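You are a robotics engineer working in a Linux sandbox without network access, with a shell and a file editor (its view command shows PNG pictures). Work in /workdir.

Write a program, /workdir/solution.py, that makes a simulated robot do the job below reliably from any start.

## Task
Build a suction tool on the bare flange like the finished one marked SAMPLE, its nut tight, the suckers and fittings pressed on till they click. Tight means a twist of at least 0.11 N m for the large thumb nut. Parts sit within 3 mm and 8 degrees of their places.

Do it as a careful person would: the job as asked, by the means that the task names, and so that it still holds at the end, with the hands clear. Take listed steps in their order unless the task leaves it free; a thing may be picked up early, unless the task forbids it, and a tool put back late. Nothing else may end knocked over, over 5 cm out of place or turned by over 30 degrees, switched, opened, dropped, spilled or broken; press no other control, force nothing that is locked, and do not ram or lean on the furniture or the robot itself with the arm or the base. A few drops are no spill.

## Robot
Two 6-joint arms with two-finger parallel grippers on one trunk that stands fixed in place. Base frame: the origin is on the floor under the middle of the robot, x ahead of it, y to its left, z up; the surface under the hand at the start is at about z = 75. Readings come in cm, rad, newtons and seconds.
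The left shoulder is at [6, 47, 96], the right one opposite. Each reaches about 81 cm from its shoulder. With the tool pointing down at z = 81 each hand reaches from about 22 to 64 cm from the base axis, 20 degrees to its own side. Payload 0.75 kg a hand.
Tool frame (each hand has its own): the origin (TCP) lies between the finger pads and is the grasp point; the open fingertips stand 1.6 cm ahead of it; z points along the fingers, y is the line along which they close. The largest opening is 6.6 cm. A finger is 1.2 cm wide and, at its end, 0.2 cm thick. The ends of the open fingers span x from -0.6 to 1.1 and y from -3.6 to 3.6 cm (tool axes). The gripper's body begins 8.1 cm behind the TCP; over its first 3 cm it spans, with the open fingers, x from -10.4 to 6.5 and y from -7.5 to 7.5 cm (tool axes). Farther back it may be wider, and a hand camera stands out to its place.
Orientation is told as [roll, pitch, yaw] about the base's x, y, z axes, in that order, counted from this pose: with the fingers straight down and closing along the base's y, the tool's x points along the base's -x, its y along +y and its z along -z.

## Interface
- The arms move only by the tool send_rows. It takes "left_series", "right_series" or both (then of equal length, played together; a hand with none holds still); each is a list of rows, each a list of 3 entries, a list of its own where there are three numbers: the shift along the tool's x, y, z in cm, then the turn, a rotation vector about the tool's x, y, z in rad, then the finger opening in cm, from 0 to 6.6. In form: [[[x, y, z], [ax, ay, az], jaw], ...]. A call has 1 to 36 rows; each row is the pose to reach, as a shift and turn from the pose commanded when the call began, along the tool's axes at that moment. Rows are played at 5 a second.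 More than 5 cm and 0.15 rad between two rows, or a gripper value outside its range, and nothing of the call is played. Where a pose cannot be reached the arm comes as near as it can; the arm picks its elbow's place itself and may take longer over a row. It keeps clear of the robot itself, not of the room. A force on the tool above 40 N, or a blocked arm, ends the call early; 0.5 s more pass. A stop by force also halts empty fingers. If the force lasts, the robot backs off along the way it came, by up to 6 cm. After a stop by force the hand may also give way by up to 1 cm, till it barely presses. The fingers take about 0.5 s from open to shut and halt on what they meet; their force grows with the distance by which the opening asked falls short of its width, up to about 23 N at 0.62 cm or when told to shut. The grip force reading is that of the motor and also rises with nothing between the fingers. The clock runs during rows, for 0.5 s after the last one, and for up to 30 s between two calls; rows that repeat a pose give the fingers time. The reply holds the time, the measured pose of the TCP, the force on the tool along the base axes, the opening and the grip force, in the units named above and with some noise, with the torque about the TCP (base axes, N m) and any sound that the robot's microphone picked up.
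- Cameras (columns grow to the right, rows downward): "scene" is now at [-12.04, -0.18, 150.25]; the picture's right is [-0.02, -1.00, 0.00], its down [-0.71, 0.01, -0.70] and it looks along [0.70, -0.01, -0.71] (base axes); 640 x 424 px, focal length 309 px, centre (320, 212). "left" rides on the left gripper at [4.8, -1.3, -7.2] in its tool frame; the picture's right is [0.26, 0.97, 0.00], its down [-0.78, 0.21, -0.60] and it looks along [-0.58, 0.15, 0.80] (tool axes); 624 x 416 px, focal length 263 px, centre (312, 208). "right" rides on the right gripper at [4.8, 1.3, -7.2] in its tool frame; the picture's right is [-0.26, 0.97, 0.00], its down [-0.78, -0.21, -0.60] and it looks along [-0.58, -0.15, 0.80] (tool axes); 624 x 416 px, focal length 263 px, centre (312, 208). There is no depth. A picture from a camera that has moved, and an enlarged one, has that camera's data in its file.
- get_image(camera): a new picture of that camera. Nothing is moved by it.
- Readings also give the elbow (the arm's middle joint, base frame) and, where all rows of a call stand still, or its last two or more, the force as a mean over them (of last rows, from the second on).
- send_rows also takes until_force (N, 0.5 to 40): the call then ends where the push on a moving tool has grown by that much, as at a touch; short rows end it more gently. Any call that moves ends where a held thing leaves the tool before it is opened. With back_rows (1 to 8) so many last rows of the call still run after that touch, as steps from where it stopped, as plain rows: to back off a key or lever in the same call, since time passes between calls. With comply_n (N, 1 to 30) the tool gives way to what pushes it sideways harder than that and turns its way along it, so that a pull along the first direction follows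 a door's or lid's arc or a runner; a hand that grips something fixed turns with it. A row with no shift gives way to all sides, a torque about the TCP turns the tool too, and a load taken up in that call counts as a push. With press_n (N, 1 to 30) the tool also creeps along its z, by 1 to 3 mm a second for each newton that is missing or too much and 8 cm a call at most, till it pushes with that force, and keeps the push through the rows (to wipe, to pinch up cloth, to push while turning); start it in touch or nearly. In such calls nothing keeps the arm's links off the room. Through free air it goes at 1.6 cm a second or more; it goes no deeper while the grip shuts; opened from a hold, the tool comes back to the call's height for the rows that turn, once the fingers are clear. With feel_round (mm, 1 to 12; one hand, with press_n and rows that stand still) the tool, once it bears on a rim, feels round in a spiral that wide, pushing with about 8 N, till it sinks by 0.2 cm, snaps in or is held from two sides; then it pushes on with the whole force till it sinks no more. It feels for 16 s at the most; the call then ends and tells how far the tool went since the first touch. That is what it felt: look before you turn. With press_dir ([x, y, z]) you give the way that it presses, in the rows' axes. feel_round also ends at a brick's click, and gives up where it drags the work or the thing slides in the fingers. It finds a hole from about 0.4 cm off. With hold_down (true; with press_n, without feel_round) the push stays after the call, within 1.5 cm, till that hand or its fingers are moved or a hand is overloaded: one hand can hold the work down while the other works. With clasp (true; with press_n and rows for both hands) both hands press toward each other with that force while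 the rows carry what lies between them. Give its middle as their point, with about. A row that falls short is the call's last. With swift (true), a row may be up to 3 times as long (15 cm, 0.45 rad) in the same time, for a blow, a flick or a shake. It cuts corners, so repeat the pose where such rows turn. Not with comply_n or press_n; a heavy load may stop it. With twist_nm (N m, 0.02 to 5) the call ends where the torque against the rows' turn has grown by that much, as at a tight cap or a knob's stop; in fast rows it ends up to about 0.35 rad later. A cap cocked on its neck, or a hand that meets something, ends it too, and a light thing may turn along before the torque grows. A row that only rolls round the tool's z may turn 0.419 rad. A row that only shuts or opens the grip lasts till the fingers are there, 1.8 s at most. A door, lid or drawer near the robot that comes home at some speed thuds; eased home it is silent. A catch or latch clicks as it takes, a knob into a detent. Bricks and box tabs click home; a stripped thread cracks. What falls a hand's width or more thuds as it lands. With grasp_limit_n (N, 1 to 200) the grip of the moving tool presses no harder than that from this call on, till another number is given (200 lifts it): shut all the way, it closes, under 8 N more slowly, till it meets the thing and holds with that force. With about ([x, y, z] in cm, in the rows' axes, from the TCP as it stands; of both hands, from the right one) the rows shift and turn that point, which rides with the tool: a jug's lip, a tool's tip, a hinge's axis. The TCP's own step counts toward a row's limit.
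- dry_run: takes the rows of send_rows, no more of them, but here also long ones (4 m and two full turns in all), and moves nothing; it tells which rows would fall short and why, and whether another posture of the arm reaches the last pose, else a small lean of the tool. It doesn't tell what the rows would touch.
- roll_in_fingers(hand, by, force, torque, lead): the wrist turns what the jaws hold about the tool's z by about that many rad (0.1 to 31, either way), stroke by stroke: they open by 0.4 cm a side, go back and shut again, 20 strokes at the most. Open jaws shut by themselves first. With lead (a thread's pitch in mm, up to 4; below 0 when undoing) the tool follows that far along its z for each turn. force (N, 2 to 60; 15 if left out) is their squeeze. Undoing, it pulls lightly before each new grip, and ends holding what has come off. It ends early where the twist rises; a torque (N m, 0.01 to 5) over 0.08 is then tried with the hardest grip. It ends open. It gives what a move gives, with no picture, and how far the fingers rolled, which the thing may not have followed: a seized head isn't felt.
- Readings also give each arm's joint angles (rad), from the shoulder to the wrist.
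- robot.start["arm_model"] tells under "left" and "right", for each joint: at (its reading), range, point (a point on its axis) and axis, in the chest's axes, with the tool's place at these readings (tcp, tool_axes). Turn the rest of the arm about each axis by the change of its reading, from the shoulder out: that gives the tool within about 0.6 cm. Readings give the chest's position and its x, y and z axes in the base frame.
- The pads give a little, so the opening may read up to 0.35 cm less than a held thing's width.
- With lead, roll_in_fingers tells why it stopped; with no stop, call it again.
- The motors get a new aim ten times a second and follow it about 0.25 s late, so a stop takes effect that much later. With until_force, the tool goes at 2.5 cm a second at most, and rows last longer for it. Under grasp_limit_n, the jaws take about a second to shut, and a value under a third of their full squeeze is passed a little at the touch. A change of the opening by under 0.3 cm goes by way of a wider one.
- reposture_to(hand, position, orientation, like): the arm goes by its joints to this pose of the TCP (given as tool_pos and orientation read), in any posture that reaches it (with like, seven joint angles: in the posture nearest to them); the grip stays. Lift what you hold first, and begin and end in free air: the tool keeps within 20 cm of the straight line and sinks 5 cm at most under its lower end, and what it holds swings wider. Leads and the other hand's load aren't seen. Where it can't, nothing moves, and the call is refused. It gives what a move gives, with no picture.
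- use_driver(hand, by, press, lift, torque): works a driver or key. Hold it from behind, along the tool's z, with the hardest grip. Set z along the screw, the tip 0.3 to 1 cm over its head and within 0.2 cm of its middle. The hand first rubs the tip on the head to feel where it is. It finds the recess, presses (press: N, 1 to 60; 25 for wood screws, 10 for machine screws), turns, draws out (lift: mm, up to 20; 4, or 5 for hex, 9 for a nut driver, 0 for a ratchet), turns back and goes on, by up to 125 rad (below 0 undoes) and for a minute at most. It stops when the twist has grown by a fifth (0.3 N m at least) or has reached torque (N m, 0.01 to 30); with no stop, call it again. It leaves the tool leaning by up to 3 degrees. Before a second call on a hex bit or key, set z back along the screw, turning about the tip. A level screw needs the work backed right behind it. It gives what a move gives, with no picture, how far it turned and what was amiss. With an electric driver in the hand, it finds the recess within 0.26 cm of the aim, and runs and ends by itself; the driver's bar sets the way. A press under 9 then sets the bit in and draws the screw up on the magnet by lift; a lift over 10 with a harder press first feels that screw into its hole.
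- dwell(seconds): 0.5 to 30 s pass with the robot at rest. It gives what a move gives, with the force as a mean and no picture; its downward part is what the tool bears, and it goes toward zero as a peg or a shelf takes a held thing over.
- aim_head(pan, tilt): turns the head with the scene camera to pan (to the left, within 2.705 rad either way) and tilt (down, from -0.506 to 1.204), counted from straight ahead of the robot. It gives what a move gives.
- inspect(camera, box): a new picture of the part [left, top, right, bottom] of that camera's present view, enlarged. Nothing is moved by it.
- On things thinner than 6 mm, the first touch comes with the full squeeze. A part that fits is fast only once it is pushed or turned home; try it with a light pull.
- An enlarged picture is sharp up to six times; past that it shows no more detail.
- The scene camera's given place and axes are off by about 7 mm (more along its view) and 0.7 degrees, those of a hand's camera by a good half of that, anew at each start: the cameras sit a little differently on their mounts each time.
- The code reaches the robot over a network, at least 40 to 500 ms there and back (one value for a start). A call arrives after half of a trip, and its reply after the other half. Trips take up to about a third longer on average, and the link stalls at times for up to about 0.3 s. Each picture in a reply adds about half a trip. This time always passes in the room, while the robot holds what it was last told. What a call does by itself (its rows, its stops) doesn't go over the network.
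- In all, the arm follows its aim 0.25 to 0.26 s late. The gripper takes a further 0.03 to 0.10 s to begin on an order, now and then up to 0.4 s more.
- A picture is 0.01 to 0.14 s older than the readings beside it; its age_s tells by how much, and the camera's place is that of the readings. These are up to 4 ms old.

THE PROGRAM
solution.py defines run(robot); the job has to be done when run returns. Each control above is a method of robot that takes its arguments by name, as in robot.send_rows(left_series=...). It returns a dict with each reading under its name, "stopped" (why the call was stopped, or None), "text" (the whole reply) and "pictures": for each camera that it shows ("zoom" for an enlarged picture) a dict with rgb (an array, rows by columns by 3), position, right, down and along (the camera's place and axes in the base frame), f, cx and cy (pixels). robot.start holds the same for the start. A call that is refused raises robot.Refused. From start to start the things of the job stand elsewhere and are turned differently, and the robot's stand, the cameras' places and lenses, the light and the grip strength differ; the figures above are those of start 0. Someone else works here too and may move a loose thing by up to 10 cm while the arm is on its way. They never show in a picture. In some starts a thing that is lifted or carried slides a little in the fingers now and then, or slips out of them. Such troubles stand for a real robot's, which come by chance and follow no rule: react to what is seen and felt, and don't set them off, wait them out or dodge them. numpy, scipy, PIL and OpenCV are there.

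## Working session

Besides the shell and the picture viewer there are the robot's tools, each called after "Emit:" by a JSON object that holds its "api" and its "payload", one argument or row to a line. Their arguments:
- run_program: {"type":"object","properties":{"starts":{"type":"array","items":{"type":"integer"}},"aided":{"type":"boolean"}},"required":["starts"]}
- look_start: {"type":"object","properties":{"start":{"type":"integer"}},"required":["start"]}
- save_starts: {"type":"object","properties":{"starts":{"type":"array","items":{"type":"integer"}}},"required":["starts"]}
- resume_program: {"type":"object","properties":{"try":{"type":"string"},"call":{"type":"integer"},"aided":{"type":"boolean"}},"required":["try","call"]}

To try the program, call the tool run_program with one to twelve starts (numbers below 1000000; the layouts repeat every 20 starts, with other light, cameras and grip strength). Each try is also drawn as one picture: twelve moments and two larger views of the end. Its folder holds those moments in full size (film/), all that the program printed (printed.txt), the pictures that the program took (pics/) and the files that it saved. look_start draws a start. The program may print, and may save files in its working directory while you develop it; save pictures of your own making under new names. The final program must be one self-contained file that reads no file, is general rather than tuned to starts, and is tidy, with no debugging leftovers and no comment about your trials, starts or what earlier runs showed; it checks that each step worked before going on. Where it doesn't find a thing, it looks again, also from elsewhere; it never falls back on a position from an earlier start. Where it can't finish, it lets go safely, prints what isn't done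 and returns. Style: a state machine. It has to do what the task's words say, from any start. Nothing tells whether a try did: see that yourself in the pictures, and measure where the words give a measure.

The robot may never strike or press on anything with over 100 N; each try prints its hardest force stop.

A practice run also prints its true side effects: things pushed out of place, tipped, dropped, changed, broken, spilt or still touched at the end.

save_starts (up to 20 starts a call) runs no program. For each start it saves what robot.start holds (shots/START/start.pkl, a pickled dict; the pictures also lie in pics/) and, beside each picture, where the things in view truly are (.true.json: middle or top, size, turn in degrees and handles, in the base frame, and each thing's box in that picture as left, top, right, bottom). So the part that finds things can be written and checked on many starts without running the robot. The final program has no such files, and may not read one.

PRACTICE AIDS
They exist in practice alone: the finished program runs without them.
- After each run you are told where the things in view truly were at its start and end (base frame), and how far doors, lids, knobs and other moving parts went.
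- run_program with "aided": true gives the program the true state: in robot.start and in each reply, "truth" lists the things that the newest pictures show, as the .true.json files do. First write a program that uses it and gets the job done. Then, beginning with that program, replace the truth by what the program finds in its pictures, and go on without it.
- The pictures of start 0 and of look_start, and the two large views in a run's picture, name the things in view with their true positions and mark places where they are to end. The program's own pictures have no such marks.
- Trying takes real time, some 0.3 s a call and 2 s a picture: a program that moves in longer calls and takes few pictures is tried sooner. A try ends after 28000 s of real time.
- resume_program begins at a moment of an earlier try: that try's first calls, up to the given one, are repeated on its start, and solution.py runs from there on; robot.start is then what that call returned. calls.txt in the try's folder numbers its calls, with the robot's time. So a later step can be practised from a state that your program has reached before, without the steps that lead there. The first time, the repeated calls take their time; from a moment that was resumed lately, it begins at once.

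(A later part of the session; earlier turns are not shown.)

```bash
cd /workdir; cat src/e_hand.py
```

```text
# ---------------------------------------------------------------- the arms

OPEN = 6.6
PICK_SPARE, RELEASE_SPARE = 1.8, 1.1  # how much wider than a part the fingers open


class Setback(Exception):
    """Something did not go as planned."""


def zoom_box(whole, points, margin):
    """The part of a camera's whole view, in its proportions, that holds these points."""
    pixels = whole.project(points)
    scale = whole.focal / norm(points - whole.eye).mean()
    low, high = (pixels.min(0) - margin * scale).clip(0, whole.size), (pixels.max(0) + margin * scale).clip(0, whole.size)
    half = whole.size / 2 * np.clip(((high - low) / whole.size).max(), max(1 / 6, scale / 45), 0.98)
    middle = np.clip((low + high) / 2, half, whole.size - half)
    return np.rint(np.r_[middle - half, middle + half]).astype(int).tolist()


class Hand:
    """One arm: its true pose from the readings, and moves that allow for its soft joints."""

    FRICTION = np.array([3.7, 13, 0, 7.5, 0.8, 1.6, 4.9]) / 1000         # how far a moving joint trails
    GIVE = 1 / np.array([43, 200, np.inf, 227, 35, 37, 10]) / 100        # rad per N cm
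    WRIST = 20.0                                                         # from the wrist's centre to the TCP
    SETTLE = 0.1                                                         # how far it sinks on after a move down
    ROLL = 2.8                                                           # how far the tool rolls either way
    LENGTH, REACH = 60.6, 59.2                                           # shoulder to wrist: straight, and as used

    def __init__(self, robot, side):
        start = robot.start
        self.robot, self.side = robot, side
        self.model = start["arm_model"][side]
        self.tool = rigid(pose(self.model["tcp"], np.array(self.model["tool_axes"]).T))
        self.chest = pose(start["chest position"], np.array(start["chest axes"]).T)
        self.calibrated = False
        self.zero = np.zeros(7)    # what the joints' readings lack
        self.origin = np.zeros(3)  # the shift from the arm's own frame to that of the head camera
        self.sense = np.zeros(7)   # the way that each joint moved last
        self.bias = np.zeros(7)    # how far each joint trails beyond what is known
        self.load = 0.0
        self.width = 0.0           # of what the fingers took last
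        self.jaw = OPEN
        self.clicked = False       # whether the part in hand has clicked home, and not popped out since
        self.read(start)
        self.given_mount = inv(self.reading) @ Picture.given_frame(start["pictures"][side])
        self.mount = self.given_mount
        self.restart_command()

    # kinematics

    def forward(self, joints):
        """The tool pose and the Jacobian at these joint angles."""
        frame, axes, points = self.chest, [], []
        for axis, point, turn in zip(unit(np.array(self.model["axis"])), self.model["point"],
                                     joints - self.model["at"]):
            axes.append(frame[:3, :3] @ axis)
            points.append(apply(frame, point))
            turned = rot(axis * turn)
            frame = frame @ pose(point - turned @ point, turned)
        frame = frame @ self.tool
        return frame, np.hstack([np.cross(axes, frame[:3, 3] - points), axes]).T

    def solve(self, goal, near=None):
        """The joint angles for a tool pose, with the wrist bent the usual way."""
        joints = np.array(self.joints if near is None else near)
        joints[6] += spin(inv(self.forward(joints)[0]) @ goal)
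        weights = np.array([1, 1, 1, 20, 20, 20])
        for _ in range(40):
            frame, jacobian = self.forward(joints)
            miss = weights * np.r_[goal[:3, 3] - frame[:3, 3], rotvec(goal[:3, :3] @ frame[:3, :3].T)]
            if norm(miss) < 1e-3:
                break
            jacobian = weights[:, None] * jacobian
            change = np.linalg.solve(jacobian.T @ jacobian + 0.3 * np.eye(7), jacobian.T @ miss)
            joints += change * min(1, 0.4 / abs(change).max())
            joints[3] = max(joints[3], 0.25)
        if joints[5] < 0:
            joints[4:] = joints[4] + np.pi, -joints[5], joints[6] + np.pi
        return np.r_[joints[:4], wrap(joints[4:])]

    def correction(self, joints, zero):
        """Takes a pose as it is read to the true one, given the joints' zero errors."""
        return self.forward(joints + zero)[0] @ inv(self.forward(joints)[0])

    def shift_origin(self, by):
        self.origin = self.origin + by
        self.chest, self.reading, self.command = (shifted(f, by) for f in (self.chest, self.reading, self.command))

    @property
    def frame(self):
        return self.correction(self.joints, self.zero) @ self.reading

    @property
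    def shoulder(self):
        return apply(self.chest, self.model["point"][1])

    @property
    def home(self):
        """Where the hand waits, out of the other's way and of the head camera's view."""
        return pose([30, 42 * np.sign(self.shoulder[1]), 104], tool_axes(0))

    @property
    def rolled(self):
        return self.joints[6] * np.sign(self.tool[:3, 2] @ self.model["axis"][6])

    def toward(self, point):
        return bearing(point - self.shoulder)

    def strain(self, tools):
        """How awkward these tool poses are for the arm; infinite where it cannot take them."""
        fingers, closing = tools[..., :3, 2], tools[..., :3, 1]
        out = tools[..., :3, 3] - self.WRIST * fingers - self.shoulder
        stretch, out = norm(out), unit(out)
        bend = np.arccos(np.clip(stretch / self.LENGTH, 0, 1))
        forearm = out * np.cos(bend)[..., None] - unit(UP - out * out[..., 2:]) * np.sin(bend)[..., None]
        hinge = unit(np.cross(forearm, fingers))
        swing, flex, roll, lean = (np.arccos((one * other).sum(-1).clip(-1, 1)) for one, other in (
            (unit(np.cross(UP, out)), hinge), (forearm, fingers), (hinge, closing), (-UP, fingers)))
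        possible = ((stretch < self.REACH - 0.4) & (np.arcsin(out[..., 2]) + bend > 0.22) & (swing < 1.3)
                    & (flex > 0.35) & (flex < 2.05) & (roll < self.ROLL) & (lean < 0.9)
                    & (abs(out[..., 1]) < 3.4 * out[..., 0]))
        return np.where(possible, 1.5 * ramp(stretch, 55, 59) ** 2 + (lean / 0.45) ** 2 + (roll / 4) ** 2, np.inf)

    def within_reach(self, goal):
        """The goal, leaning about the fingertips as far as the arm's length asks."""
        tip = apply(goal, FINGERTIP)
        for lean in np.arange(0, 0.9, 0.01):
            leaning = tool_at(tip, rot(-lean * level(self.toward(tip) + np.pi / 2)) @ goal[:3, :3])
            if norm(apply(leaning, -self.WRIST * UP) - self.shoulder) < self.REACH:
                return leaning
        raise Setback("a pose lies out of reach")

    # readings and pictures

    def read(self, reply):
        turn = Rotation.from_euler("xyz", reply[f"{self.side}_orientation"]).as_matrix()
        self.reading = pose(reply[f"{self.side}_tool_pos"] + self.origin, turn @ tool_axes(0))
        self.joints = np.array(reply[f"{self.side}_joint angles"], float)
        self.opening = reply[f"{self.side}_gripper_width"]
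        self.push = reply[f"{self.side}_force"][2]
        self.twist = reply[f"{self.side}_wrist_torque"][2]
        heard = str(reply.get("heard"))
        if "snap" in heard or "pop" in heard:
            self.clicked = heard.rfind("snap") > heard.rfind("pop")

    def look(self, points=None, margin=0.5):
        """A picture from the hand's camera, enlarged about the given points."""
        if points is None:
            reply = self.robot.get_image(camera=self.side)
        else:
            whole = Picture(self.robot.start["pictures"][self.side], self.frame @ self.mount)
            reply = self.robot.inspect(camera=self.side, box=zoom_box(whole, points, margin))
        shot = reply["pictures"][self.side if points is None else "zoom"]
        self.reading = shifted(Picture.given_frame(shot), self.origin) @ inv(self.given_mount)
        frame = self.frame
        return Picture(shot, frame @ self.mount, [(finger_shape(round(self.opening, 2)), frame)])

    # moves

    def lead(self, joints, push=0.0):
        """How far the command has to lie ahead of these joints to bear the arm's weight and to push down."""
        lever = -self.forward(joints)[1][2]
        upper, fore = lever[1] - lever[3], lever[3] - lever[5]
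        sag = np.r_[0, 0.71 * upper + 0.17 * fore, 0, 0.32 * fore, 0.37 * lever[4:]] / 1000
        return self.bias - sag + self.FRICTION * self.sense + self.GIVE * lever * (push - self.load)

    def restart_command(self):
        """Takes the commanded pose from the readings, after the robot has changed it by itself."""
        joints = self.solve(self.reading)
        self.sense, self.bias = np.zeros(7), np.zeros(7)
        self.command = self.forward(joints + self.lead(joints, self.push + self.load))[0]

    def play(self, commands, jaws=None, **options):
        """Sends commanded poses as rows. True if they were all played in full."""
        jaws = [self.jaw] * len(commands) if jaws is None else jaws
        for first in range(0, len(commands), 36):
            rows = []
            for command, jaw in zip(commands[first:first + 36], jaws[first:]):
                change = inv(self.command) @ command
                rows.append([change[:3, 3].tolist(), rotvec(change[:3, :3]).tolist(), float(np.clip(jaw, 0, OPEN))])
            reply = self.robot.send_rows(**{f"{self.side}_series": rows}, **options)
            self.command, self.jaw = command, jaw
            self.read(reply)
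            if reply["stopped"] or "out of reach" in reply["text"]:
                self.restart_command()
                if reply["stopped"]:
                    raise Setback(reply["stopped"])
                return False
        return True

    def follow(self, goals, push=None, rest=1, **options):
        """Leads the tool through true poses: in free air, or in touch and bearing down with this push."""
        joints, commands = self.solve(self.reading), [self.command]
        for goal in goals:
            before, joints = joints, self.solve(goal, joints) - self.zero
            self.sense = np.clip(self.sense + (joints - before) / 0.004, -1, 1)
            commands += between(commands[-1], self.forward(joints + self.lead(joints, push or 0))[0], 4.9, 0.148)
        if self.play(commands[1:] + commands[-1:] * rest, **options) and push is None:
            self.note_bias()

    def note_bias(self):
        joints = self.solve(self.reading)
        self.bias = self.bias + 0.3 * wrap(self.solve(self.command) - joints - self.lead(joints))

    def path(self, start, goal, stride):
        """Poses on the straight way to the goal, with the wrist turning the way that it can."""
        first, last = self.solve(start), self.solve(goal)
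        turns = [self.forward(first + share * (last - first))[0][:3, :3] for share in np.linspace(0, 1, 7)]
        turn = 6 * max(norm(rotvec(one.T @ other)) for one, other in zip(turns, turns[1:]))
        here, there = apply(start, FINGERTIP), apply(goal, FINGERTIP)
        count = int(max(norm(there - here) / stride, turn / 0.135)) + 1
        return [self.within_reach(tool_at(here + share * (there - here),
                                          self.forward(first + share * (last - first))[0][:3, :3]))
                for share in np.arange(1, count + 1) / count]

    def move(self, *corners, stride=3.0, **options):
        goals = [self.frame]
        for corner in corners:
            goals += goals[-1:] + self.path(goals[-1], self.within_reach(corner), stride)
        self.follow(goals[2:], **options)

    def untwist(self):
        """Brings the arm back to its usual posture, high above the bench, if its wrist has turned over."""
        if abs(self.joints[4]) > 2.2 or self.joints[5] < 0:
            self.rise(BENCH + 28 - self.frame[2, 3], stride=2)
            home = shifted(self.home, -self.origin)
            self.read(self.robot.reposture_to(hand=self.side, position=home[:3, 3].tolist(), orientation=[0, 0, 0],
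                                              like=self.solve(self.home, self.model["at"]).tolist()))
            self.restart_command()

    def rise(self, by, stride=1.0, **options):
        self.move(shifted(self.frame, by * UP), stride=stride, **options)

    def relax(self, push=0.0):
        """Takes the strain out of the arm where it stands, but for this push."""
        joints = self.solve(self.reading)
        self.sense = np.zeros(7)
        self.play(between(self.command, self.forward(joints + self.lead(joints, push))[0], 0.8, 0.1))

    def swung(self, point, by, turn=0.0):
        """The command that shifts a point riding with the tool sideways by the wrist, which has little friction."""
        joints = self.solve(self.command)
        frame, jacobian = self.forward(self.joints + self.zero)
        sweep = jacobian[:3, 4:] + np.cross(jacobian[3:, 4:].T, point - frame[:3, 3]).T
        change = np.linalg.solve(np.vstack([sweep[:2], jacobian[5, 4:]]), [by[0], by[1], turn])
        joints[4:] += change / max(1, abs(change).max() / 0.07)
        return self.forward(joints)[0]

    def line_up(self, point, goal, tolerance, touching=False):
        """Nudges the tool till, seen from above, it stands to this point as it would at the goal."""
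        for _ in range(3):
            off = self.frame @ inv(goal)
            here, turn = apply(off, point), -spin(off)
            if norm((point - here)[:2]) < tolerance and abs(turn) < 0.02:
                return
            if self.play([self.swung(here, 0.75 * (point - here), turn)] * 2) and not touching:
                self.note_bias()

    def wiggle(self, point, target, radius, turn):
        """Leads a point round a small circle twice while drawing it toward the target, and rocks the tool by turn."""
        pull = (2.5 * (target - point)).clip(-0.4, 0.4)
        self.play([self.swung(point, pull + radius * level(angle), turn * np.sin(1.5 * angle))
                   for angle in np.arange(16) * np.pi / 4] + [self.command])

    def roll_to(self, angle):
        """Rolls the tool about its z to this angle from the middle of the wrist's range, easing off at the end."""
        by = angle - self.rolled
        turns = np.linspace(0, by, int(abs(by) / 0.41) + 2)[1:]
        turns = np.r_[turns[:-1], by - np.array([0.3, 0.06, 0]) * turns[0]]
        self.play([self.command @ pose(axes=rot(turn * UP)) for turn in turns])

    def mean_twist(self):
        twists = []
        for _ in range(3):
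            self.play([self.command])
            twists.append(self.twist)
        return np.mean(twists)

    def wrist_friction(self):
        """The twist that is read when the empty hand rolls on."""
        twists = []
        for angle in 0.1 * np.arange(4) - self.ROLL:
            self.roll_to(angle)
            twists.append(self.mean_twist())
        return np.mean(twists[1:])

    def set_jaw(self, *openings):
        self.play([self.command] * len(openings), openings)

    @property
    def holds(self):
        return max(self.width - 0.9, 0.3) < self.opening < self.width + 0.4

    def grip(self, kind, width=None):
        self.width = width or kind.width
        self.set_jaw(*(self.width + np.array([0.8, 0.4, 0.0, -0.4])), 0, 0)
        if not self.holds:
            raise Setback(f"the fingers have missed the {kind.name}")
        self.load = kind.weight

    def let_go(self, opening):
        self.load = 0.0
        self.relax()
        self.set_jaw(*np.linspace(self.opening, opening, 3), opening)


def calibrate_camera(hand):
    """Finds where the camera sits on the hand, from the fingers in its picture."""
    picture, fingers, edges = hand.look(), finger_shape(hand.opening), Shape()
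    picture.blockers, edges.points, edges.tangents = [], fingers.points, fingers.tangents
    found = fit([picture], edges, hand.frame, [0.4] * 3 + [0.003] * 3, hand.frame)
    return found.share, inv(found.frame) @ picture.frame


def calibrate_joints(hand, sightings, flange):
    """The joints' zero errors, the camera's remaining offset and the flange's pose that explain the sightings."""
    def unpack(values):
        return np.insert(values[:6], 2, 0), motion(values[6:12]), on_bench(values[12:14], values[14])

    def misses(values):
        zero, offset, frame = unpack(values)
        out = [values[:12] / ([0.017, 0.012, 0.012, 0.04, 0.04, 0.05] + [0.04] * 3 + [0.003] * 3)]
        for joints, reading, seen in sightings:
            miss = inv(frame) @ hand.correction(joints, zero) @ reading @ offset @ hand.mount @ seen
            out += [miss[:3, 3] / 0.05, rotvec(miss[:3, :3]) / 0.003]
        return np.concatenate(out)

    best = least_squares(misses, np.r_[np.zeros(12), flange[:2, 3], bearing(flange[:3, 0])])
    if abs(best.fun).max() > 6:
        raise Setback("the views of the flange disagree")
    return unpack(best.x)
```

```bash
cd /workdir; sed -n 1,330p src/g_job.py
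```

```text
# ---------------------------------------------------------------- the job

SEEN = 0.4            # the share of its edges that a thing has to show
ENTERED = 0.22        # how deep a part has to be to have found its hole or pin
TIGHT = 0.11          # the least twist on the nut, in N m
BUMP = 22             # the force, in N, that ends a move through what should be free air
PATIENCE = 120        # how many states one step may take


class State(Enum):
    SURVEY = auto()
    SEARCH = auto()
    CALIBRATE = auto()
    PLAN = auto()
    EXAMINE = auto()
    PICK = auto()
    PUT_DOWN = auto()
    SEAT = auto()
    PRESS = auto()
    CHECK = auto()
    TIGHTEN = auto()
    INSPECT = auto()
    RECOVER = auto()
    FINISH = auto()
    END = auto()


class Job:
    """The state machine. Each state is the method of that name, and gives the next state."""

    def __init__(self, robot):
        self.robot = robot
        self.hands = [Hand(robot, side) for side in ("left", "right")]
        self.hand = self.hands[0]  # the one at work
        self.bench = Bench()
        self.transfer = None
        self.holding = False
        self.picked_at = None
        self.pending = None  # the step whose part is on the flange but not known to be home
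        self.suspect = None  # the part that is to be examined
        self.setbacks = 0    # since the last pick
        self.redone = Counter()

    def run(self, state=State.SURVEY):
        spent = Counter()
        while state is not State.END:
            stage = len(self.bench.done) + self.bench.tight
            spent[stage] += 1
            if spent[stage] > PATIENCE:
                state = State.FINISH
            try:
                state = getattr(self, state.name.lower())()
            except (Setback, self.robot.Refused) as trouble:
                print(f"{state.name}: {trouble}")
                self.setbacks += 1
                spent[stage] += 5
                state = State.RECOVER

    # states

    def survey(self):
        for hand in self.hands:
            self.withdraw(hand)
        self.robot.aim_head(pan=0, tilt=0.95)
        whole = Picture(self.robot.get_image(camera="scene")["pictures"]["scene"])
        boxes = [zoom_box(whole, lifted(rectangle(15, 18) + [x, y], BENCH), 1) for x in (30, 55) for y in (30, 0, -30)]
        survey = Survey([Picture(self.robot.inspect(camera="scene", box=box)["pictures"]["zoom"]) for box in boxes])
        bench = self.bench
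        if bench.flange:
            bench.flange, bench.flange_was = None, bench.flange.frame
        if not self.holding:
            bench.sample, bench.loose = None, []
        bench.take_stock(survey)
        if not self.holding:
            bench.clutter = Relief(heights=survey.clutter())
            for thing in bench.loose:
                thing.doubtful |= self.setbacks > 0 and self.transfer is not None and thing.kind is self.transfer.thing.kind
        return State.PLAN

    def search(self):
        """Looks with the hands' cameras for what the head camera has missed: over the bench, then at the flange."""
        bench = self.bench
        for hand in self.hands:
            self.take_turn(hand)
            side = np.sign(hand.shoulder[1])
            for x, y, heading in ((30, 8, -0.3), (44, 14, -0.4), (36, 26, 0.3), (46, 16, -2.6)):
                self.travel(hand, pose([x, side * y, 96], tool_axes(side * heading, -0.1)), OPEN)
                bench.take_stock(Survey([hand.look()]))
                if not bench.missing:
                    return State.PLAN
        if bench.flange and self.take_turn(self.nearest_hand(bench.flange)).calibrated:
            for _ in self.views_of(bench.flange.position, 11.5, 5, (0.8, -0.8, -2.3, 2.3)):
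                bench.search_flange(self.sight(bench.flange, 1.2))
                if not bench.missing:
                    return State.PLAN
        bench.mirages = []
        raise Setback(f"the {bench.missing.name} is nowhere to be seen")

    def calibrate(self):
        hand = self.take_turn(next(hand for hand in self.hands if not hand.calibrated))
        flange = Thing(FLANGE, self.bench.flange.shape, self.bench.flange.frame)
        outward, sightings, mounts = hand.toward(flange.position), [], []
        for turn, lean, height, back in ((0, 0, 15, 3), (0.9, 0, 12, 0), (0, 0.45, 12, 10), (-0.9, 0, 12, 0), (0, 0, 11.5, 2)):
            place = flange.position + height * UP - back * level(outward + turn) - 2 * level(outward)
            self.travel(hand, pose(place, tool_axes(outward + turn, lean)), OPEN, rest=2)
            if len(mounts) < 2:
                mounts.append(calibrate_camera(hand))
                hand.mount = max(mounts, key=lambda mount: mount[0])[1]
            picture = hand.look(flange.corners, 1 if sightings else 2)
            found = fit([picture], flange.shape, flange.frame, [1.2, 1.2, 0.6, 0.05, 0.05, 0.07],
                        pose(flange.position + 2 * UP))
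            if found.share < SEEN:
                raise Setback("the flange is not where it was seen")
            sightings.append((hand.joints, hand.reading, inv(picture.frame) @ found.frame))
            hand.zero, offset, flange.frame = calibrate_joints(hand, sightings, flange.frame)
        hand.mount, hand.calibrated = offset @ hand.mount, True
        hand.shift_origin(self.bench.flange.position * [1, 1, 0] - flange.position * [1, 1, 0])
        return State.PLAN

    def plan(self):
        bench = self.bench
        if self.pending and bench.flange:
            return State.CHECK
        if NUT_ON in bench.done and bench.flange and not bench.tight:
            return State.TIGHTEN
        if bench.missing:
            return State.SEARCH
        if not all(hand.calibrated for hand in self.hands):
            return State.CALIBRATE
        if not bench.next_steps:
            return State.INSPECT
        if self.holding:
            self.adopt(self.plan_for_held())
            return State.SEAT if self.transfer.step else State.PUT_DOWN
        self.suspect = next((thing for thing in bench.parts(bench.next_steps[0].kind) if thing.doubtful), None)
        if self.suspect is None:
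            transfer = self.plan_work_place() or self.plan_step()
            if not transfer.thing.doubtful:
                self.adopt(transfer)
                return State.PICK
            self.suspect = transfer.thing
        return State.EXAMINE

    def examine(self):
        """Looks at a part from two sides, to see whether it is there and how it lies."""
        thing = self.suspect
        self.bench.mirages.append(thing)
        self.take_turn(self.nearest_hand(thing))
        pictures = [self.look_at(thing, 2.5) for _ in self.views_of(thing.middle, 4, 2)]
        pictures.sort(key=lambda picture: -len(picture.visible_edges(thing.shape, thing.frame)[0]))
        share, frame = self.bench.best_rest(thing, pictures)
        others = [other for other in self.bench.loose if not other.doubtful]
        taken = any(norm(other.middle - apply(frame, thing.kind.middle)) < 1.5 for other in others)
        if taken or share < SEEN:
            return State.SURVEY
        if self.setbacks < 2:
            self.bench.mirages.remove(thing)
        thing.frame, thing.doubtful = frame, False
        return State.PLAN

    def pick(self):
        transfer, thing = self.transfer, self.transfer.thing
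        hand = self.take_turn(transfer.hand)
        thing.frame = transfer.start
        self.travel(hand, shifted(drawn_back(thing.frame @ transfer.grasp, 2.2), 2.8 * UP), transfer.width + PICK_SPARE)
        self.sight(thing, 0.7)
        hand.move(drawn_back(thing.frame @ transfer.grasp, 2.2), stride=1.5, until_force=BUMP)
        self.sight(thing, 0.15)
        goal = shifted(thing.frame @ transfer.grasp, hand.SETTLE * UP)
        hand.move(drawn_back(goal, 0.6), stride=0.8, until_force=BUMP)
        hand.move(goal, stride=0.4)
        hand.line_up(apply(goal, FINGERTIP), goal, 0.15)
        held = inv(hand.frame) @ thing.frame
        transfer.grasp = inv(shifted(held, apply(held, thing.kind.grip * UP) * [0, -1, 0]))
        hand.grip(thing.kind, transfer.width)
        self.holding, self.picked_at, self.setbacks, hand.clicked = True, thing.frame, 0, False
        self.bench.mirages = []
        if self.pending:
            return State.SEAT
        hand.rise(1.8, stride=0.6)
        self.sight_held()
        return State.PLAN

    def put_down(self):
        thing = self.transfer.thing
        self.travel(self.hand, self.goal(1.5))
        with suppress(Setback):
            self.sight_held()
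        self.hand.move(self.goal(0.7), stride=1)
        self.hand.move(self.goal(-0.45), stride=0.25, push=0)
        if self.height > 0.6:
            self.bench.clutter = Relief([(thing.shape, self.transfer.end)], self.bench.clutter.heights)
            raise Setback(f"something lies under the {thing.kind.name}")
        self.release()
        thing.doubtful = not thing.upright
        if not thing.doubtful:
            self.sight(thing, 0.3)
        return State.PLAN

    def seat(self):
        step = self.transfer.step
        if not self.pending:
            self.travel(self.hand, self.goal(step.gates[0] + 2.5))
        self.sight_seat(0.6)
        for gate in step.gates:
            if self.height > gate - ENTERED and not any(self.enter(gate) for _ in range(4)):
                raise Setback(f"the {step.kind.name} does not find its way on")
        return State.PRESS

    def press(self):
        step = self.pending = self.transfer.step
        if not step.clicks:
            self.lower_home()
        elif not self.click_home():
            self.pending = None
            raise Setback(f"the {step.kind.name} does not click home")
        elif step.kind is SUCKER:
            self.set_upright()
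        self.release()
        return self.completed() if step.clicks and self.hand.clicked else State.CHECK

    def check(self):
        """Sees where on the flange the last part has come to rest, and takes it again unless it is home."""
        step, flange, frame = self.pending, self.bench.flange, None
        for found in (self.find_on_flange(step) for _ in self.views_of_flange()):
            if found.share > SEEN:
                frame = found.frame
                if step.clicks:
                    break
                if step.is_seated(inv(flange.frame) @ frame):
                    return self.completed()
        if frame is None:
            self.pending = None
            return State.SURVEY
        self.transfer = Planner(self.bench, self.hands, Thing(step.kind, step.kind.shape, frame)).in_place(step)
        return State.PICK

    def tighten(self):
        hand, flange = self.take_turn(self.nearest_hand(self.bench.flange)), self.bench.flange
        opening = NUT.width + 2

        def over_stud(height):
            axes = tool_axes(hand.toward(flange.position) + hand.ROLL)
            return tool_at(apply(flange.frame, height * UP), axes, FINGERTIP * [0.45, 0, 1])

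        self.travel(hand, over_stud(STUD_TOP + 3), opening)
        self.sight(flange, 0.6)
        hand.move(over_stud(STUD_TOP + 1), stride=1)
        friction, margin = hand.wrist_friction(), 0.05
        for _ in range(16):
            hand.roll_to(-hand.ROLL)
            self.sight(flange, 0.25)
            height = self.nut_height()
            goal = over_stud(height + 0.55)
            hand.move(goal, stride=0.4)
            hand.line_up(apply(goal, FINGERTIP), goal, 0.12)
            hand.grip(NUT)
            seated = self.run_nut_down(height - NUT_HOME[2, 3], friction)
            twist = self.nip_nut(friction, TIGHT + margin) if seated else 0.0
            hand.let_go(opening)
            if twist > TIGHT + margin:
                hand.rise(3.5, push=0)
                self.bench.tight = True
                self.bench.rebuild()
                self.sight(flange, 0.6)
                return State.PLAN
            if twist > TIGHT:
                margin *= 0.75
        raise Setback("the nut does not get tight")

    def inspect(self):
        """Looks the finished tool over, and takes up again any step whose part isn't there or leans."""
        bench = self.bench
        self.take_turn(self.nearest_hand(bench.flange))
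        sightings = {step: [] for step in bench.done if step.clicks}
        for _ in self.views_of_flange():
            picture = self.sight(bench.flange, 0.4)
            for step, fits in sightings.items():
                lean = 0.15 if step.kind is SUCKER else 0.02
                fits.append(self.fit_on_flange(picture, step, [0.06, 0.06, 0.07, lean, lean, 1e-4]))
        for step, fits in sightings.items():
            weights = [one.matched * (one.share > SEEN) for one in fits]
            lean = norm(np.average([one.frame[:2, 2] for one in fits], 0, weights)) if any(weights) else np.inf
            if lean > 0.1 + 0.03 * self.redone[step]:
                print(f"INSPECT: the {step.name} does not look right")
                bench.done.remove(step)
                bench.rebuild()
                self.redone[step] += 1
                self.pending = step
                return State.CHECK
        return State.FINISH

    def recover(self):
        hand = self.hand
        if self.holding and (self.pending or not hand.holds):
            self.release()
        elif not self.holding and hand.jaw == 0:
            hand.let_go(hand.opening + RELEASE_SPARE)
        if self.setbacks > 2:
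            self.pending = None
        hand.rise(2, stride=0.5)
        hand.untwist()
        return State.PLAN if self.holding and self.transfer.thing is self.bench.flange else State.SURVEY

    def finish(self):
        for _ in range(3):
            with suppress(Setback, self.robot.Refused):
                if self.holding:
                    self.transfer = self.plan_put_down()
                    self.put_down()
                for hand in self.hands:
                    self.withdraw(hand)
        left = [step.name for step in STEPS if step not in self.bench.done] + ["nut tightened"] * (not self.bench.tight)
        print("Not done: " + ", ".join(left) if left else "The suction tool is built.")
        return State.END

    # planning

    def adopt(self, transfer):
        if not np.isfinite(transfer.cost):
            raise Setback(f"no hand can move the {transfer.thing.kind.name}")
        self.transfer = transfer

    def completed(self):
        self.bench.done.append(self.pending)
        self.bench.rebuild()
        self.pending = None
        return State.PLAN

    def nearest_hand(self, thing):
```

```bash
cd /workdir; sed -n 330,650p src/g_job.py
```

```text
    def nearest_hand(self, thing):
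        return min(self.hands, key=lambda hand: norm(thing.position - hand.shoulder))

    def plan_work_place(self):
        """The next transfer that readies the work place, if one is needed."""
        bench = self.bench
        hemmed = [thing for thing in bench.parts(bench.next_steps[0].kind) if norm(thing.position - bench.flange.position) < 10
                  and Planner(bench, self.hands, thing).at_start.min() > 1.5 * Planner.DETOUR]
        if bench.tight and not hemmed:
            return None
        place, blockers = bench.work_place(self.hands, hemmed)
        if blockers:
            keep_free = self.bench.flange.frame if place is None else place
            return Planner(self.bench, self.hands, blockers[0]).to_free_spot(self.hands, keep_free)
        return None if place is None else Planner(self.bench, self.hands, self.bench.flange).to_frame(place)

    def plan_step(self):
        """Pairs the next parts with their seats and begins with the hardest pair."""
        steps, flange = self.bench.next_steps, self.bench.flange.frame
        planners = [Planner(self.bench, self.hands, thing) for thing in self.bench.parts(steps[0].kind)]
        transfers = [[planner.to_seat(step, flange) for step in steps] for planner in planners]
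        costs = np.array([[min(transfer.cost, 30) for transfer in row] for row in transfers])
        row, column = max(zip(*linear_sum_assignment(costs)), key=lambda pair: costs[pair])
        options = [transfers[row][column]]
        if options[0].cost > 1.5 * Planner.DETOUR:
            options.append(planners[row].to_free_spot(self.hands, flange))
        return min(options, key=lambda transfer: transfer.cost)

    def plan_for_held(self):
        """Goes on with the grasp as it has turned out; after trouble, puts the thing down for a new grasp."""
        transfer, flange = self.transfer, self.bench.flange.frame
        planner = Planner(self.bench, self.hands, transfer.thing, transfer)
        onward = planner.to_seat(transfer.step, flange) if transfer.step else planner.to_frame(transfer.end)
        return onward if np.isfinite(onward.cost) and self.setbacks < (2 if transfer.step else 1) else self.plan_put_down()

    def plan_put_down(self):
        """Takes the held thing to a free spot, or else back to where it came from."""
        planner = Planner(self.bench, self.hands, self.transfer.thing, self.transfer)
        if self.bench.flange not in (None, planner.thing):
            transfer = planner.to_free_spot(self.hands, self.bench.flange.frame)
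            if np.isfinite(transfer.cost):
                return transfer
        return planner.to_frame(self.picked_at)

    # moving

    def travel(self, hand, goal, opening=None, rest=1):
        """Takes the hand over everything on the way, and as far down to the goal as is clear.

        A load is carried low until it has to climb, so that it would not fall far.
        """
        load = self.transfer.thing if self.holding and hand is self.transfer.hand else None
        points = gripper_points(max(hand.opening, opening or 0))
        if load:
            points = np.vstack([points, apply(inv(self.transfer.grasp), np.vstack(load.shape.points))])
        elif opening:
            hand.jaw = opening
        way = np.array([hand.frame] + hand.path(hand.frame, hand.within_reach(goal), 2.0))
        overlaps = [relief.overlap(apply_each(way, points)) for relief in (self.bench.relief(load), self.bench.clutter)]
        clear = way[:, 2, 3] + np.maximum(*overlaps)[:, -1] + 1.8
        low = hand.frame[2, 3] + 2.5
        climb = np.argmax(clear > low) - 1 if load else 0
        corners = [shifted(frame, (low - frame[2, 3]) * UP) for frame in way[[0, climb]] if climb > 0]
        for frame, height in ((corners[-1] if corners else way[0], clear.max()), (goal, clear.max()), (goal, clear[-1])):
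            corners.append(shifted(frame, max(height - frame[2, 3], 0) * UP))
        hand.move(*corners, rest=rest)

    def withdraw(self, hand):
        if self.holding and hand is self.transfer.hand:
            self.travel(hand, pose([36, 24 * np.sign(hand.shoulder[1]), BENCH + 8], tool_axes(0)))
            self.transfer.thing.frame = self.held_frame
        elif norm(hand.frame[:3, 3] - hand.home[:3, 3]) > 4:
            self.travel(hand, hand.home, rest=0)

    def take_turn(self, hand):
        self.withdraw(next(other for other in self.hands if other is not hand))
        self.hand = hand
        return hand

    @property
    def held_frame(self):
        return self.transfer.hand.frame @ inv(self.transfer.grasp)

    @property
    def height(self):
        """How far the held thing is above the end of its transfer."""
        return self.held_frame[2, 3] - self.transfer.end[2, 3]

    def askew(self, lean):
        """Whether the held part leans by more than this, or has gone down beside its seat."""
        miss = inv(self.transfer.end) @ self.held_frame
        return tilt(miss) > lean or norm(miss[:2, 3]) > 0.6 or miss[2, 3] < -0.7

    def goal(self, height):
        return shifted(self.transfer.end @ self.transfer.grasp, height * UP)

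    def enter(self, gate):
        """Lines the held part up over a hole or a pin and eases it on."""
        hand = self.hand
        hand.move(self.goal(gate + 0.5), stride=1)
        self.sight_seat(0.12)
        hand.line_up(self.transfer.end[:3, 3] + gate * UP, self.goal(gate), 0.09)
        hand.rise(gate - 0.45 - self.height, stride=0.25, push=0)
        for push, radius in ((1.5, 0.2), (2.5, 0.35), (3.5, 0.5)):
            if self.has_entered(gate):
                return True
            if self.askew(0.13):
                return False
            hand.rise(-0.05, push=push)
            if self.height > gate - ENTERED:
                self.wiggle(radius)
        return self.has_entered(gate)

    def has_entered(self, gate):
        if self.height < gate - ENTERED:
            self.sight_seat(0.15)
        return self.hand.clicked or self.height < gate - ENTERED and not self.askew(0.13)

    def wiggle(self, radius, above=0.0):
        """Rubs round with the held part, drawing the point so far above its foot over the seat."""
        turn = 0 if self.transfer.thing.kind.round else 0.15 * radius
        self.hand.wiggle(apply(self.held_frame, above * UP), apply(self.transfer.end, above * UP), radius, turn)

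    def lower_home(self):
        """Lowers a loosely fitting part to its seat, pushing and rubbing where it catches."""
        for push in (0, 2, 4, 7):
            self.hand.rise(-self.height - 0.1, stride=0.3, push=push, rest=3)
            self.sight_seat(0.15)
            if self.height < 0.12:
                return
            self.wiggle(0.2, self.transfer.thing.kind.grip + 0.6)

    def click_home(self):
        """Pushes harder step by step, keeping the part square on its seat. True once it is fast."""
        hand, top = self.hand, self.transfer.thing.kind.grip + 0.6
        for push in (1, 5, 8, 10, 12, 15):
            if not hand.clicked:
                hand.line_up(apply(self.transfer.end, (self.height + top) * UP), self.goal(self.height), 0.12, True)
            if not hand.clicked:
                hand.rise(-self.height - 0.1, stride=0.3, push=push, rest=3)
            if hand.clicked:
                return True
            self.sight_seat(0.15)
            if self.askew(0.4 if self.height < 0.35 else 0.2):
                return False
            if self.askew(0.08):
                hand.relax()
                hand.move(self.goal(max(self.height, 0.25)), stride=0.3, push=0)
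            elif self.height < 0.35 and self.fingers_bear():
                self.grip_higher()
            elif self.height > 0.4:
                self.wiggle(0.2, top)
            elif push > 11:
                break
        return hand.clicked or self.holds_fast()

    def set_upright(self):
        """Rights a sucker that has clicked home, since it stays at any lean that it is left with."""
        hand = self.hand
        for _ in range(3):
            hand.relax(push=2)
            self.sight_seat(0.15)
            if not self.askew(0.05):
                return
            hand.move(self.goal(self.height), stride=0.3, push=2)
            hand.line_up(apply(self.transfer.end, 2 * SUCKER.middle), self.goal(self.height), 0.06, True)

    def holds_fast(self):
        """A light pull, under which a part that has clicked home tips the flange instead of leaving its seat."""
        hand = self.hand
        hand.clicked = True
        hand.relax()
        before = hand.frame
        hand.rise(0.3, stride=0.15, push=-2.5, rest=2)
        self.sight_seat(0.15, tipped=True)
        if self.height > 0.25:
            hand.clicked = False
        else:
            hand.move(before, stride=0.15, push=2)
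            self.sight_seat(0.15, tipped=True)
        return hand.clicked

    def fingers_bear(self):
        """Whether the fingertips are down on the work."""
        fingers = apply(self.hand.frame, gripper_points(self.hand.opening))
        return self.bench.relief(self.transfer.thing).overlap(fingers)[0] > -0.15

    def grip_higher(self):
        """Takes a part that stands in its seat anew, so that the fingertips cannot bear on the work."""
        hand, thing = self.hand, self.transfer.thing
        thing.frame, goal = self.held_frame, shifted(hand.frame, 0.35 * UP)
        hand.let_go(thing.kind.width + 0.6)
        hand.move(goal, stride=0.3)
        hand.line_up(apply(goal, FINGERTIP), goal, 0.08)
        hand.grip(thing.kind)
        self.transfer.grasp = inv(thing.frame) @ hand.frame

    def release(self):
        thing = self.transfer.thing
        thing.frame = self.held_frame
        self.hand.let_go(self.transfer.width + RELEASE_SPARE)
        self.holding, self.pending = False, self.transfer.step
        if self.pending and thing in self.bench.loose:
            self.bench.loose.remove(thing)
        self.hand.move(drawn_back(self.hand.frame, 3), stride=0.8)

    def run_nut_down(self, gap, friction):
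        """One stroke, which feels for the seat when the gap is small. True if the twist has begun to rise."""
        hand, near = self.hand, gap < 2.5 * PITCH
        hand.relax(push=5)
        while hand.rolled < hand.ROLL - 0.1:
            hand.roll_to(min(hand.rolled + 0.35, hand.ROLL) if near else hand.ROLL)
            if near and hand.twist - friction > 0.8 * TIGHT and hand.mean_twist() - friction > 0.85 * TIGHT:
                return True
        return False

    def nip_nut(self, friction, enough):
        """Turns on in small steps, pressing the flange to the bench. Gives the greatest twist on the nut."""
        hand, twists = self.hand, [0.0, 0.0]
        hand.relax(push=8)
        while len(twists) < 9 and max(twists[:-1]) < enough and hand.rolled < hand.ROLL + 0.1:
            hand.roll_to(hand.rolled + 0.11)
            twists.append(hand.mean_twist() - friction)
        return max(twists)

    # looking

    def look_at(self, thing, margin):
        picture = self.hand.look(thing.corners, margin)
        if self.holding:
            self.transfer.thing.frame = self.held_frame
        picture.blockers += [body for body in self.bench.bodies(thing) if norm(body[1][:3, 3] - thing.position) < 14]
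        return picture

    def sight(self, thing, spread, tipped=False):
        """Measures a thing on the bench anew, whose place is known to within spread."""
        picture = self.look_at(thing, 0.3 + 2.5 * spread)
        standing = thing.kind.round and abs(thing.frame[2, 2]) > 0.9
        turn = 1e-4 if standing else 0.4 * spread if thing.kind.round else 0.02 + 0.1 * spread
        rise, lean = (0.3, 0.05) if tipped else (0.15, 0.01) if thing is self.bench.flange else (0.06, 0.004)
        for shift, turn in ((spread, turn), (0.8, 4 * turn)):
            found = fit([picture], thing.shape, thing.frame, [shift, shift, rise, lean, lean, turn])
            if found.share > SEEN and norm(found.frame[:3, 3] - thing.position) < 2.5:
                thing.frame = found.frame
                return picture
        raise Setback(f"the {thing.kind.name} is not where it was seen")

    def sight_held(self):
        """Measures how the thing sits in the fingers."""
        thing, hand = self.transfer.thing, self.hand
        if not hand.holds:
            raise Setback(f"the {thing.kind.name} is no longer in the fingers")
        thing.frame = self.held_frame
        picture = hand.look(thing.corners, 0.8)
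        axes = (thing.frame if thing.kind.round else hand.frame)[:3, :3]
        pivot, fits = pose(apply(hand.frame, FINGERTIP - thing.kind.depth * UP), axes), []
        for slide, swing in ((0.15, 0.06), (0.5, 0.2), (0.6, 0.6)):
            cant = 0.03 if hand.width == thing.kind.width else swing
            spread = [slide, 0.08, slide, cant, swing, 1e-4 if thing.kind.round else 0.03]
            fits.append(fit([picture], thing.shape, self.held_frame, spread, pivot))
            found = max(fits, key=lambda one: one.share)
            if found.share > 0.65:
                break
        if found.share < SEEN:
            raise Setback(f"the {thing.kind.name} cannot be made out in the fingers")
        self.transfer.grasp = inv(found.frame) @ hand.frame

    def sight_seat(self, spread, tipped=False):
        """Measures both the held part and its seat."""
        transfer, step, flange = self.transfer, self.transfer.step, self.bench.flange
        self.sight_held()
        picture = self.sight(flange, spread, tipped)
        seat = flange.frame @ step.seat
        if step.carrier:
            carrier = self.fit_on_flange(picture, step.carrier, [0.04, 0.04, 0.04, 0.01, 0.01, 0.03])
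            if carrier.share > SEEN:
                seat = carrier.frame @ inv(step.carrier.seat) @ step.seat
        transfer.end = min(seat @ step.kind.symmetries, key=lambda end: abs(spin(inv(end) @ transfer.end)))

    def fit_on_flange(self, picture, step, spread, height=0.0):
        flange = self.bench.flange
        others = assembly([other for other in self.bench.done if other is not step], self.bench.tight)
        picture.blockers.append((others, flange.frame))
        found = fit([picture], step.kind.shape, shifted(flange.frame @ step.seat, height * UP), spread)
        picture.blockers.pop()
        return found

    def views_of(self, place, height, back, turns=(0.8, -0.8)):
        """Takes the hand to several views of a place, one after the other."""
        for turn in turns:
            heading = self.hand.toward(place) + turn
            self.travel(self.hand, tool_at(place + height * UP - back * level(heading), tool_axes(heading)), OPEN)
            yield

    def views_of_flange(self):
        place = self.bench.flange.position
        if norm((self.hand.frame[:3, 3] - place)[:2]) < 8:
            yield
        yield from self.views_of(place, 11.5, 5)

    def find_on_flange(self, step):
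        """The best fit of this step's part at its seat or on the way there."""
        picture = self.sight(self.bench.flange, 0.4)
        spread = [0.1, 0.1, 0.25, 0.04, 0.04, 1e-4 if step.kind.round else 0.05]
        fits = [self.fit_on_flange(picture, step, spread, height) for height in (0, step.gates[-1])]
        return max(fits, key=lambda one: one.share)

    def nut_height(self):
        flange = self.bench.flange
        picture = self.hand.look(apply(flange.frame @ NUT_ON.seat, NUT.shape.corners), 1.5)
        found = self.fit_on_flange(picture, NUT_ON, [0.02, 0.02, 0.35, 0.005, 0.005, 1e-4], -0.45)
        if found.share < SEEN:
            raise Setback("the nut cannot be made out on the stud")
        return np.clip((inv(flange.frame) @ found.frame)[2, 3], NUT_HOME[2, 3], NUT_ON.seat[2, 3])


def run(robot):
    Job(robot).run()
```

```bash
cd /workdir; cat t38.py; grep -h -i "pop" runs/033_start6*/dev.txt | cut -c1-200 | head -20; cat dev.py | head -120
```

```text
import glob,re,sys,collections
for kind in ('sucker','hose','silencer'):
  out=[]
  for d in sorted(sum((glob.glob(f'runs/{p}*') for p in sys.argv[1:]),[])):
    L=open(d+'/dev.txt').read().split('\n'); cur=None
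    for i,l in enumerate(L):
        if l.startswith('== SEAT'): cur=l
        if l.startswith('== PRESS') and kind in cur.split('cost')[0]:
            j=i+1
            while j<len(L) and not L[j].startswith('=='): j+=1
            seg=L[i:j]
            n=sum(' seat ' in s for s in seg); tl=[int(re.search(r'tilt(\d+)',s).group(1)) for s in seg if ' seat ' in s and 'tilt' in s]
            out.append('%d%s%s%s'%(n,'' if any('snap' in s for s in seg) else 'U','/%d'%max(tl) if tl and max(tl)>5 else '','G' if any('anew' in s for s in seg) else ''))
  print(kind,len(out),' '.join(out))
      !! 105 {'heard': 'pop'}
      !! 139 {'heard': 'pop'}
"""dev harness: logging, checkpoints and resume around core.py"""
import sys,os,time,pickle,traceback,io,json,builtins,shutil
import numpy as np,cv2
cv2.setNumThreads(1)
import core
from core import *
from rec import Rec
import rec
np.set_printoptions(precision=2,suppress=True,linewidth=200)
LOG=open('dev.txt','w'); N=[0]; LAST={}; TRUTH=[]; T0=time.time(); PICS=[0]
MUTE=[0]; RNG=np.random.default_rng()
def log(*a): print(*[round(float(x),2) if isinstance(x,(float,np.floating)) else x for x in a],file=LOG,flush=True)
NAMES={'flange':'flange','hose fitting':'hose','silencer':'silencer','red collar':'collar','black cross arm':'black cross','white cross arm':'white cross','thumb nut':'nut','sucker':'sucker'}
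def tr(name,near=None):
    ts=[t for t in TRUTH if NAMES[name] in t['name']]
    if not ts: return ''
    t=min(ts,key=lambda t:0 if near is None else norm(np.array(t['centre'])-near))
    return 'TRUE %s %s z%.1f tilt%s yaw%s'%(name[:3],t['centre'][:2],t['foot_top_z'][0],t['tilt'],t['yaw'])
class R(Rec):
    def __getattr__(s,name):
        g=Rec.__getattr__(s,name)
        def f(**kw):
            N[0]+=1
            if time.time()-T0>5000: raise RuntimeError('dev time limit')
            r=g(**kw)
            if 'clock' in r: LAST.update(r)
            if 'snap' in str(r.get('heard')) and RNG.random()<MUTE[0]: r=dict(r,heard=None); log('PRINT',N[0],'MUTED')
            if r.get('truth'): TRUTH[:]=r['truth']
            if r.get('pictures'): PICS[0]+=1
            x={k:v for k,v in r.items() if not k.startswith(('left_','right_','chest','head','text','truth','pictures','clock','taken','stops so','stopped in')) and 'allow a turn' not in k and v}
            if x and name=='send_rows': log('      !!',N[0],str(x)[:300])
            return r
        return f
SHARED={f'{n}':v for n,v in vars(core).items() if isinstance(v,Kind)}
SHARED.update({f'step{i}':s for i,s in enumerate(STEPS)}); SHARED.update({n+'shape':v.shape for n,v in list(SHARED.items()) if isinstance(v,Kind)})
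class P(pickle.Pickler):
    def persistent_id(s,o):
        if isinstance(o,Rec): return 'robot'
        if isinstance(o,Relief): return ('relief',cv2.imencode('.png',np.uint8(o.layers[...,0].clip(0)*5))[1].tobytes())
        if isinstance(o,(Kind,Step,Shape)): return next((n for n,v in SHARED.items() if v is o),None)
def load_job(path,robot=None):
    class U(pickle.Unpickler):
        def persistent_load(s,i):
            if i=='robot': return robot
            if i[0]=='relief': return Relief(heights=np.float32(cv2.imdecode(np.frombuffer(i[1],np.uint8),0))/5)
            return SHARED[i]
    return U(open(path,'rb')).load()
def hook(cls,name,before=None,after=None):
    if not hasattr(cls,name): return
    f=getattr(cls,name)
    def g(*a,**k):
        if before: before(*a,**k)
        r=f(*a,**k)
        if after: after(r,*a,**k)
        return r
    setattr(cls,name,g)
SH=[]
def shares():
    s=' '.join('%.2f/%d'%x for x in SH[-4:]); SH.clear(); return s
hook(core,'fit',after=lambda r,*a,**k:SH.append((r.share,r.seen)))
def enter_state(name):
    def f(j):
        os.makedirs('ck',exist_ok=True); P(open(f'ck/{N[0]}_{name}.pkl','wb')).dump(j)
        t=j.transfer; x=''
        if name in('pick','seat','put_down','tip_back'):
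            tool=(t.start if name=='pick' else t.end)@t.grasp
            x='%s %s cost %.1f lean %.0f head %.0f %s -> %s %s'%(t.hand.side,t.thing.kind.name,t.cost,np.degrees(np.arccos(-tool[2,2].clip(-1,1))),np.degrees(wrap(bearing(-tool[:3,0])-t.hand.toward(tool[:3,3]))),t.start[:3,3],t.end[:3,3],t.step.name if t.step else '')
        if name!='plan': log('==',name.upper(),'call',N[0],'t',LAST.get('clock'),'real',int(time.time()-T0),x)
    return f
for s in State:
    if s is not State.END: hook(Job,s.name.lower(),before=enter_state(s.name.lower()))
def deg(f): return np.degrees(np.r_[f[:2,2],bearing(f[:3,0])])
hook(Bench,'take_stock',after=lambda r,b,s:(SH.clear(),log('  stock',b.sample is not None,[(t.kind.name[:5],t.position[:2].round(1).tolist())+((int(np.degrees(tilt(t.frame))),) if tilt(t.frame)>.1 else ()) for t in [b.flange]+b.loose if t])))
hook(core,'calibrate_joints',after=lambda r,*a:log('  cal',shares(),np.degrees(r[0]),r[2][:2,3]))
hook(Hand,'shift_origin',before=lambda h,by:log('  origin',by,tr('flange')))
for cls in (Job,getattr(core,'Worker',None)):
  if cls is None or (cls is Job and hasattr(core,'Worker')): continue
  hook(cls,'sight',after=lambda r,j,t,s,*a,**k:log('  sight',N[0],t.kind.name[:6],shares(),t.position,deg(t.frame),tr(t.kind.name,t.position)) if not j.holding else None)
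  def held(r,j):
    g=inv(j.transfer.grasp); k=j.transfer.thing.kind
    j._h='held %s %s %s w%.2f'%(shares(),apply(g,k.grip*UP),np.degrees(g[:2,2]).round(1),j.hand.opening)
  hook(cls,'sight_held',after=held)
  def err(j):
    d=inv(j.transfer.end)@j.held_frame
    return d[:3,3],deg(d).round(1)
  hook(cls,'sight_seat',after=lambda r,j,*a,**k:log("  seat",N[0],j._h,'| fl',shares(),'err',*err(j),'Fz',j.hand.push,tr(j.transfer.thing.kind.name,j.held_frame[:3,3]),tr('flange')))
  hook(cls,'release',before=lambda j:log('  release',N[0],*err(j),'Fz',j.hand.push))
  hook(cls,'nut_height',after=lambda r,j,*a:log('  nut',N[0],shares(),r,tr('thumb nut'),tr('flange')))
  hook(cls,'find_on_flange',after=lambda r,j,s,*a:log('  onflange',s.kind.name,shares(),(inv(j.bench.flange.frame@s.seat)@r.frame)[:3,3],deg(inv(j.bench.flange.frame@s.seat)@r.frame)))
hook(Job,'holds_fast',after=lambda r,j:log('PRINT',N[0],'pull test',r))
hook(Job,'grip_higher',before=lambda j:log('    anew',N[0]))
hook(Job,'pick',after=lambda r,j:log('  ',j._h,'Fz',j.hand.push))
hook(Hand,'wiggle',before=lambda h,p,g,r,t:log('    wiggle',N[0],r,p-g,'Fz',h.push))
hook(Hand,"line_up",after=lambda r,h,p,g,*a:log('    lined',N[0],apply(h.frame@inv(g),p)-p))
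TW=[]
hook(Hand,'roll_to',after=lambda r,h,by:TW.append('%.1f:%.2f'%(h.rolled,h.twist)) if h.jaw==0 else None)
hook(Hand,'mean_twist',after=lambda r,h:TW.append('[%.2f]'%r))
hook(Job,'nip_nut',after=lambda r,j,*a:(log('    nip',N[0],r,'Fz',j.hand.push,'w',j.hand.opening,*TW),TW.clear()))
hook(Job,'run_nut_down',after=lambda r,j,*a:(log('    stroke',N[0],r,'Fz',j.hand.push,'w',j.hand.opening,*TW),TW.clear()))
hook(Job,'examine',after=lambda r,j:log('PRINT',N[0],'examined',r.name,j.suspect.middle[:2],'t%.0f'%np.degrees(tilt(j.suspect.frame)),np.sort(np.array(SH)[-len(SH)//2*2:,0].reshape(-1,2).mean(1))[::-1][:3] if len(SH)%2==0 else '',SH.clear() or tr(j.suspect.kind.name,j.suspect.middle)))
def pr(*a): log('PRINT',N[0],*a,shares())
core.PATIENCE=80
core.print=pr
def run(robot):
    shutil.copy('/workdir/core.py','core_used.txt')
    now=robot.start; robot=R(robot)
    try:
        if now.get('clock',1)>0:
            import resume
            return resume.go(robot,now)
        n=int(os.getcwd().split('start')[-1])
        if n>=950000:
            import scen; scen.pops(robot,n)
        elif n>=940000:
            import scen; scen.leaning(robot,n)
        elif n>=930000:
            import scen; scen.over(robot,n)
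        elif n>=920000:
            import scen; scen.fallen(robot,n)
        elif n>=910000:
```

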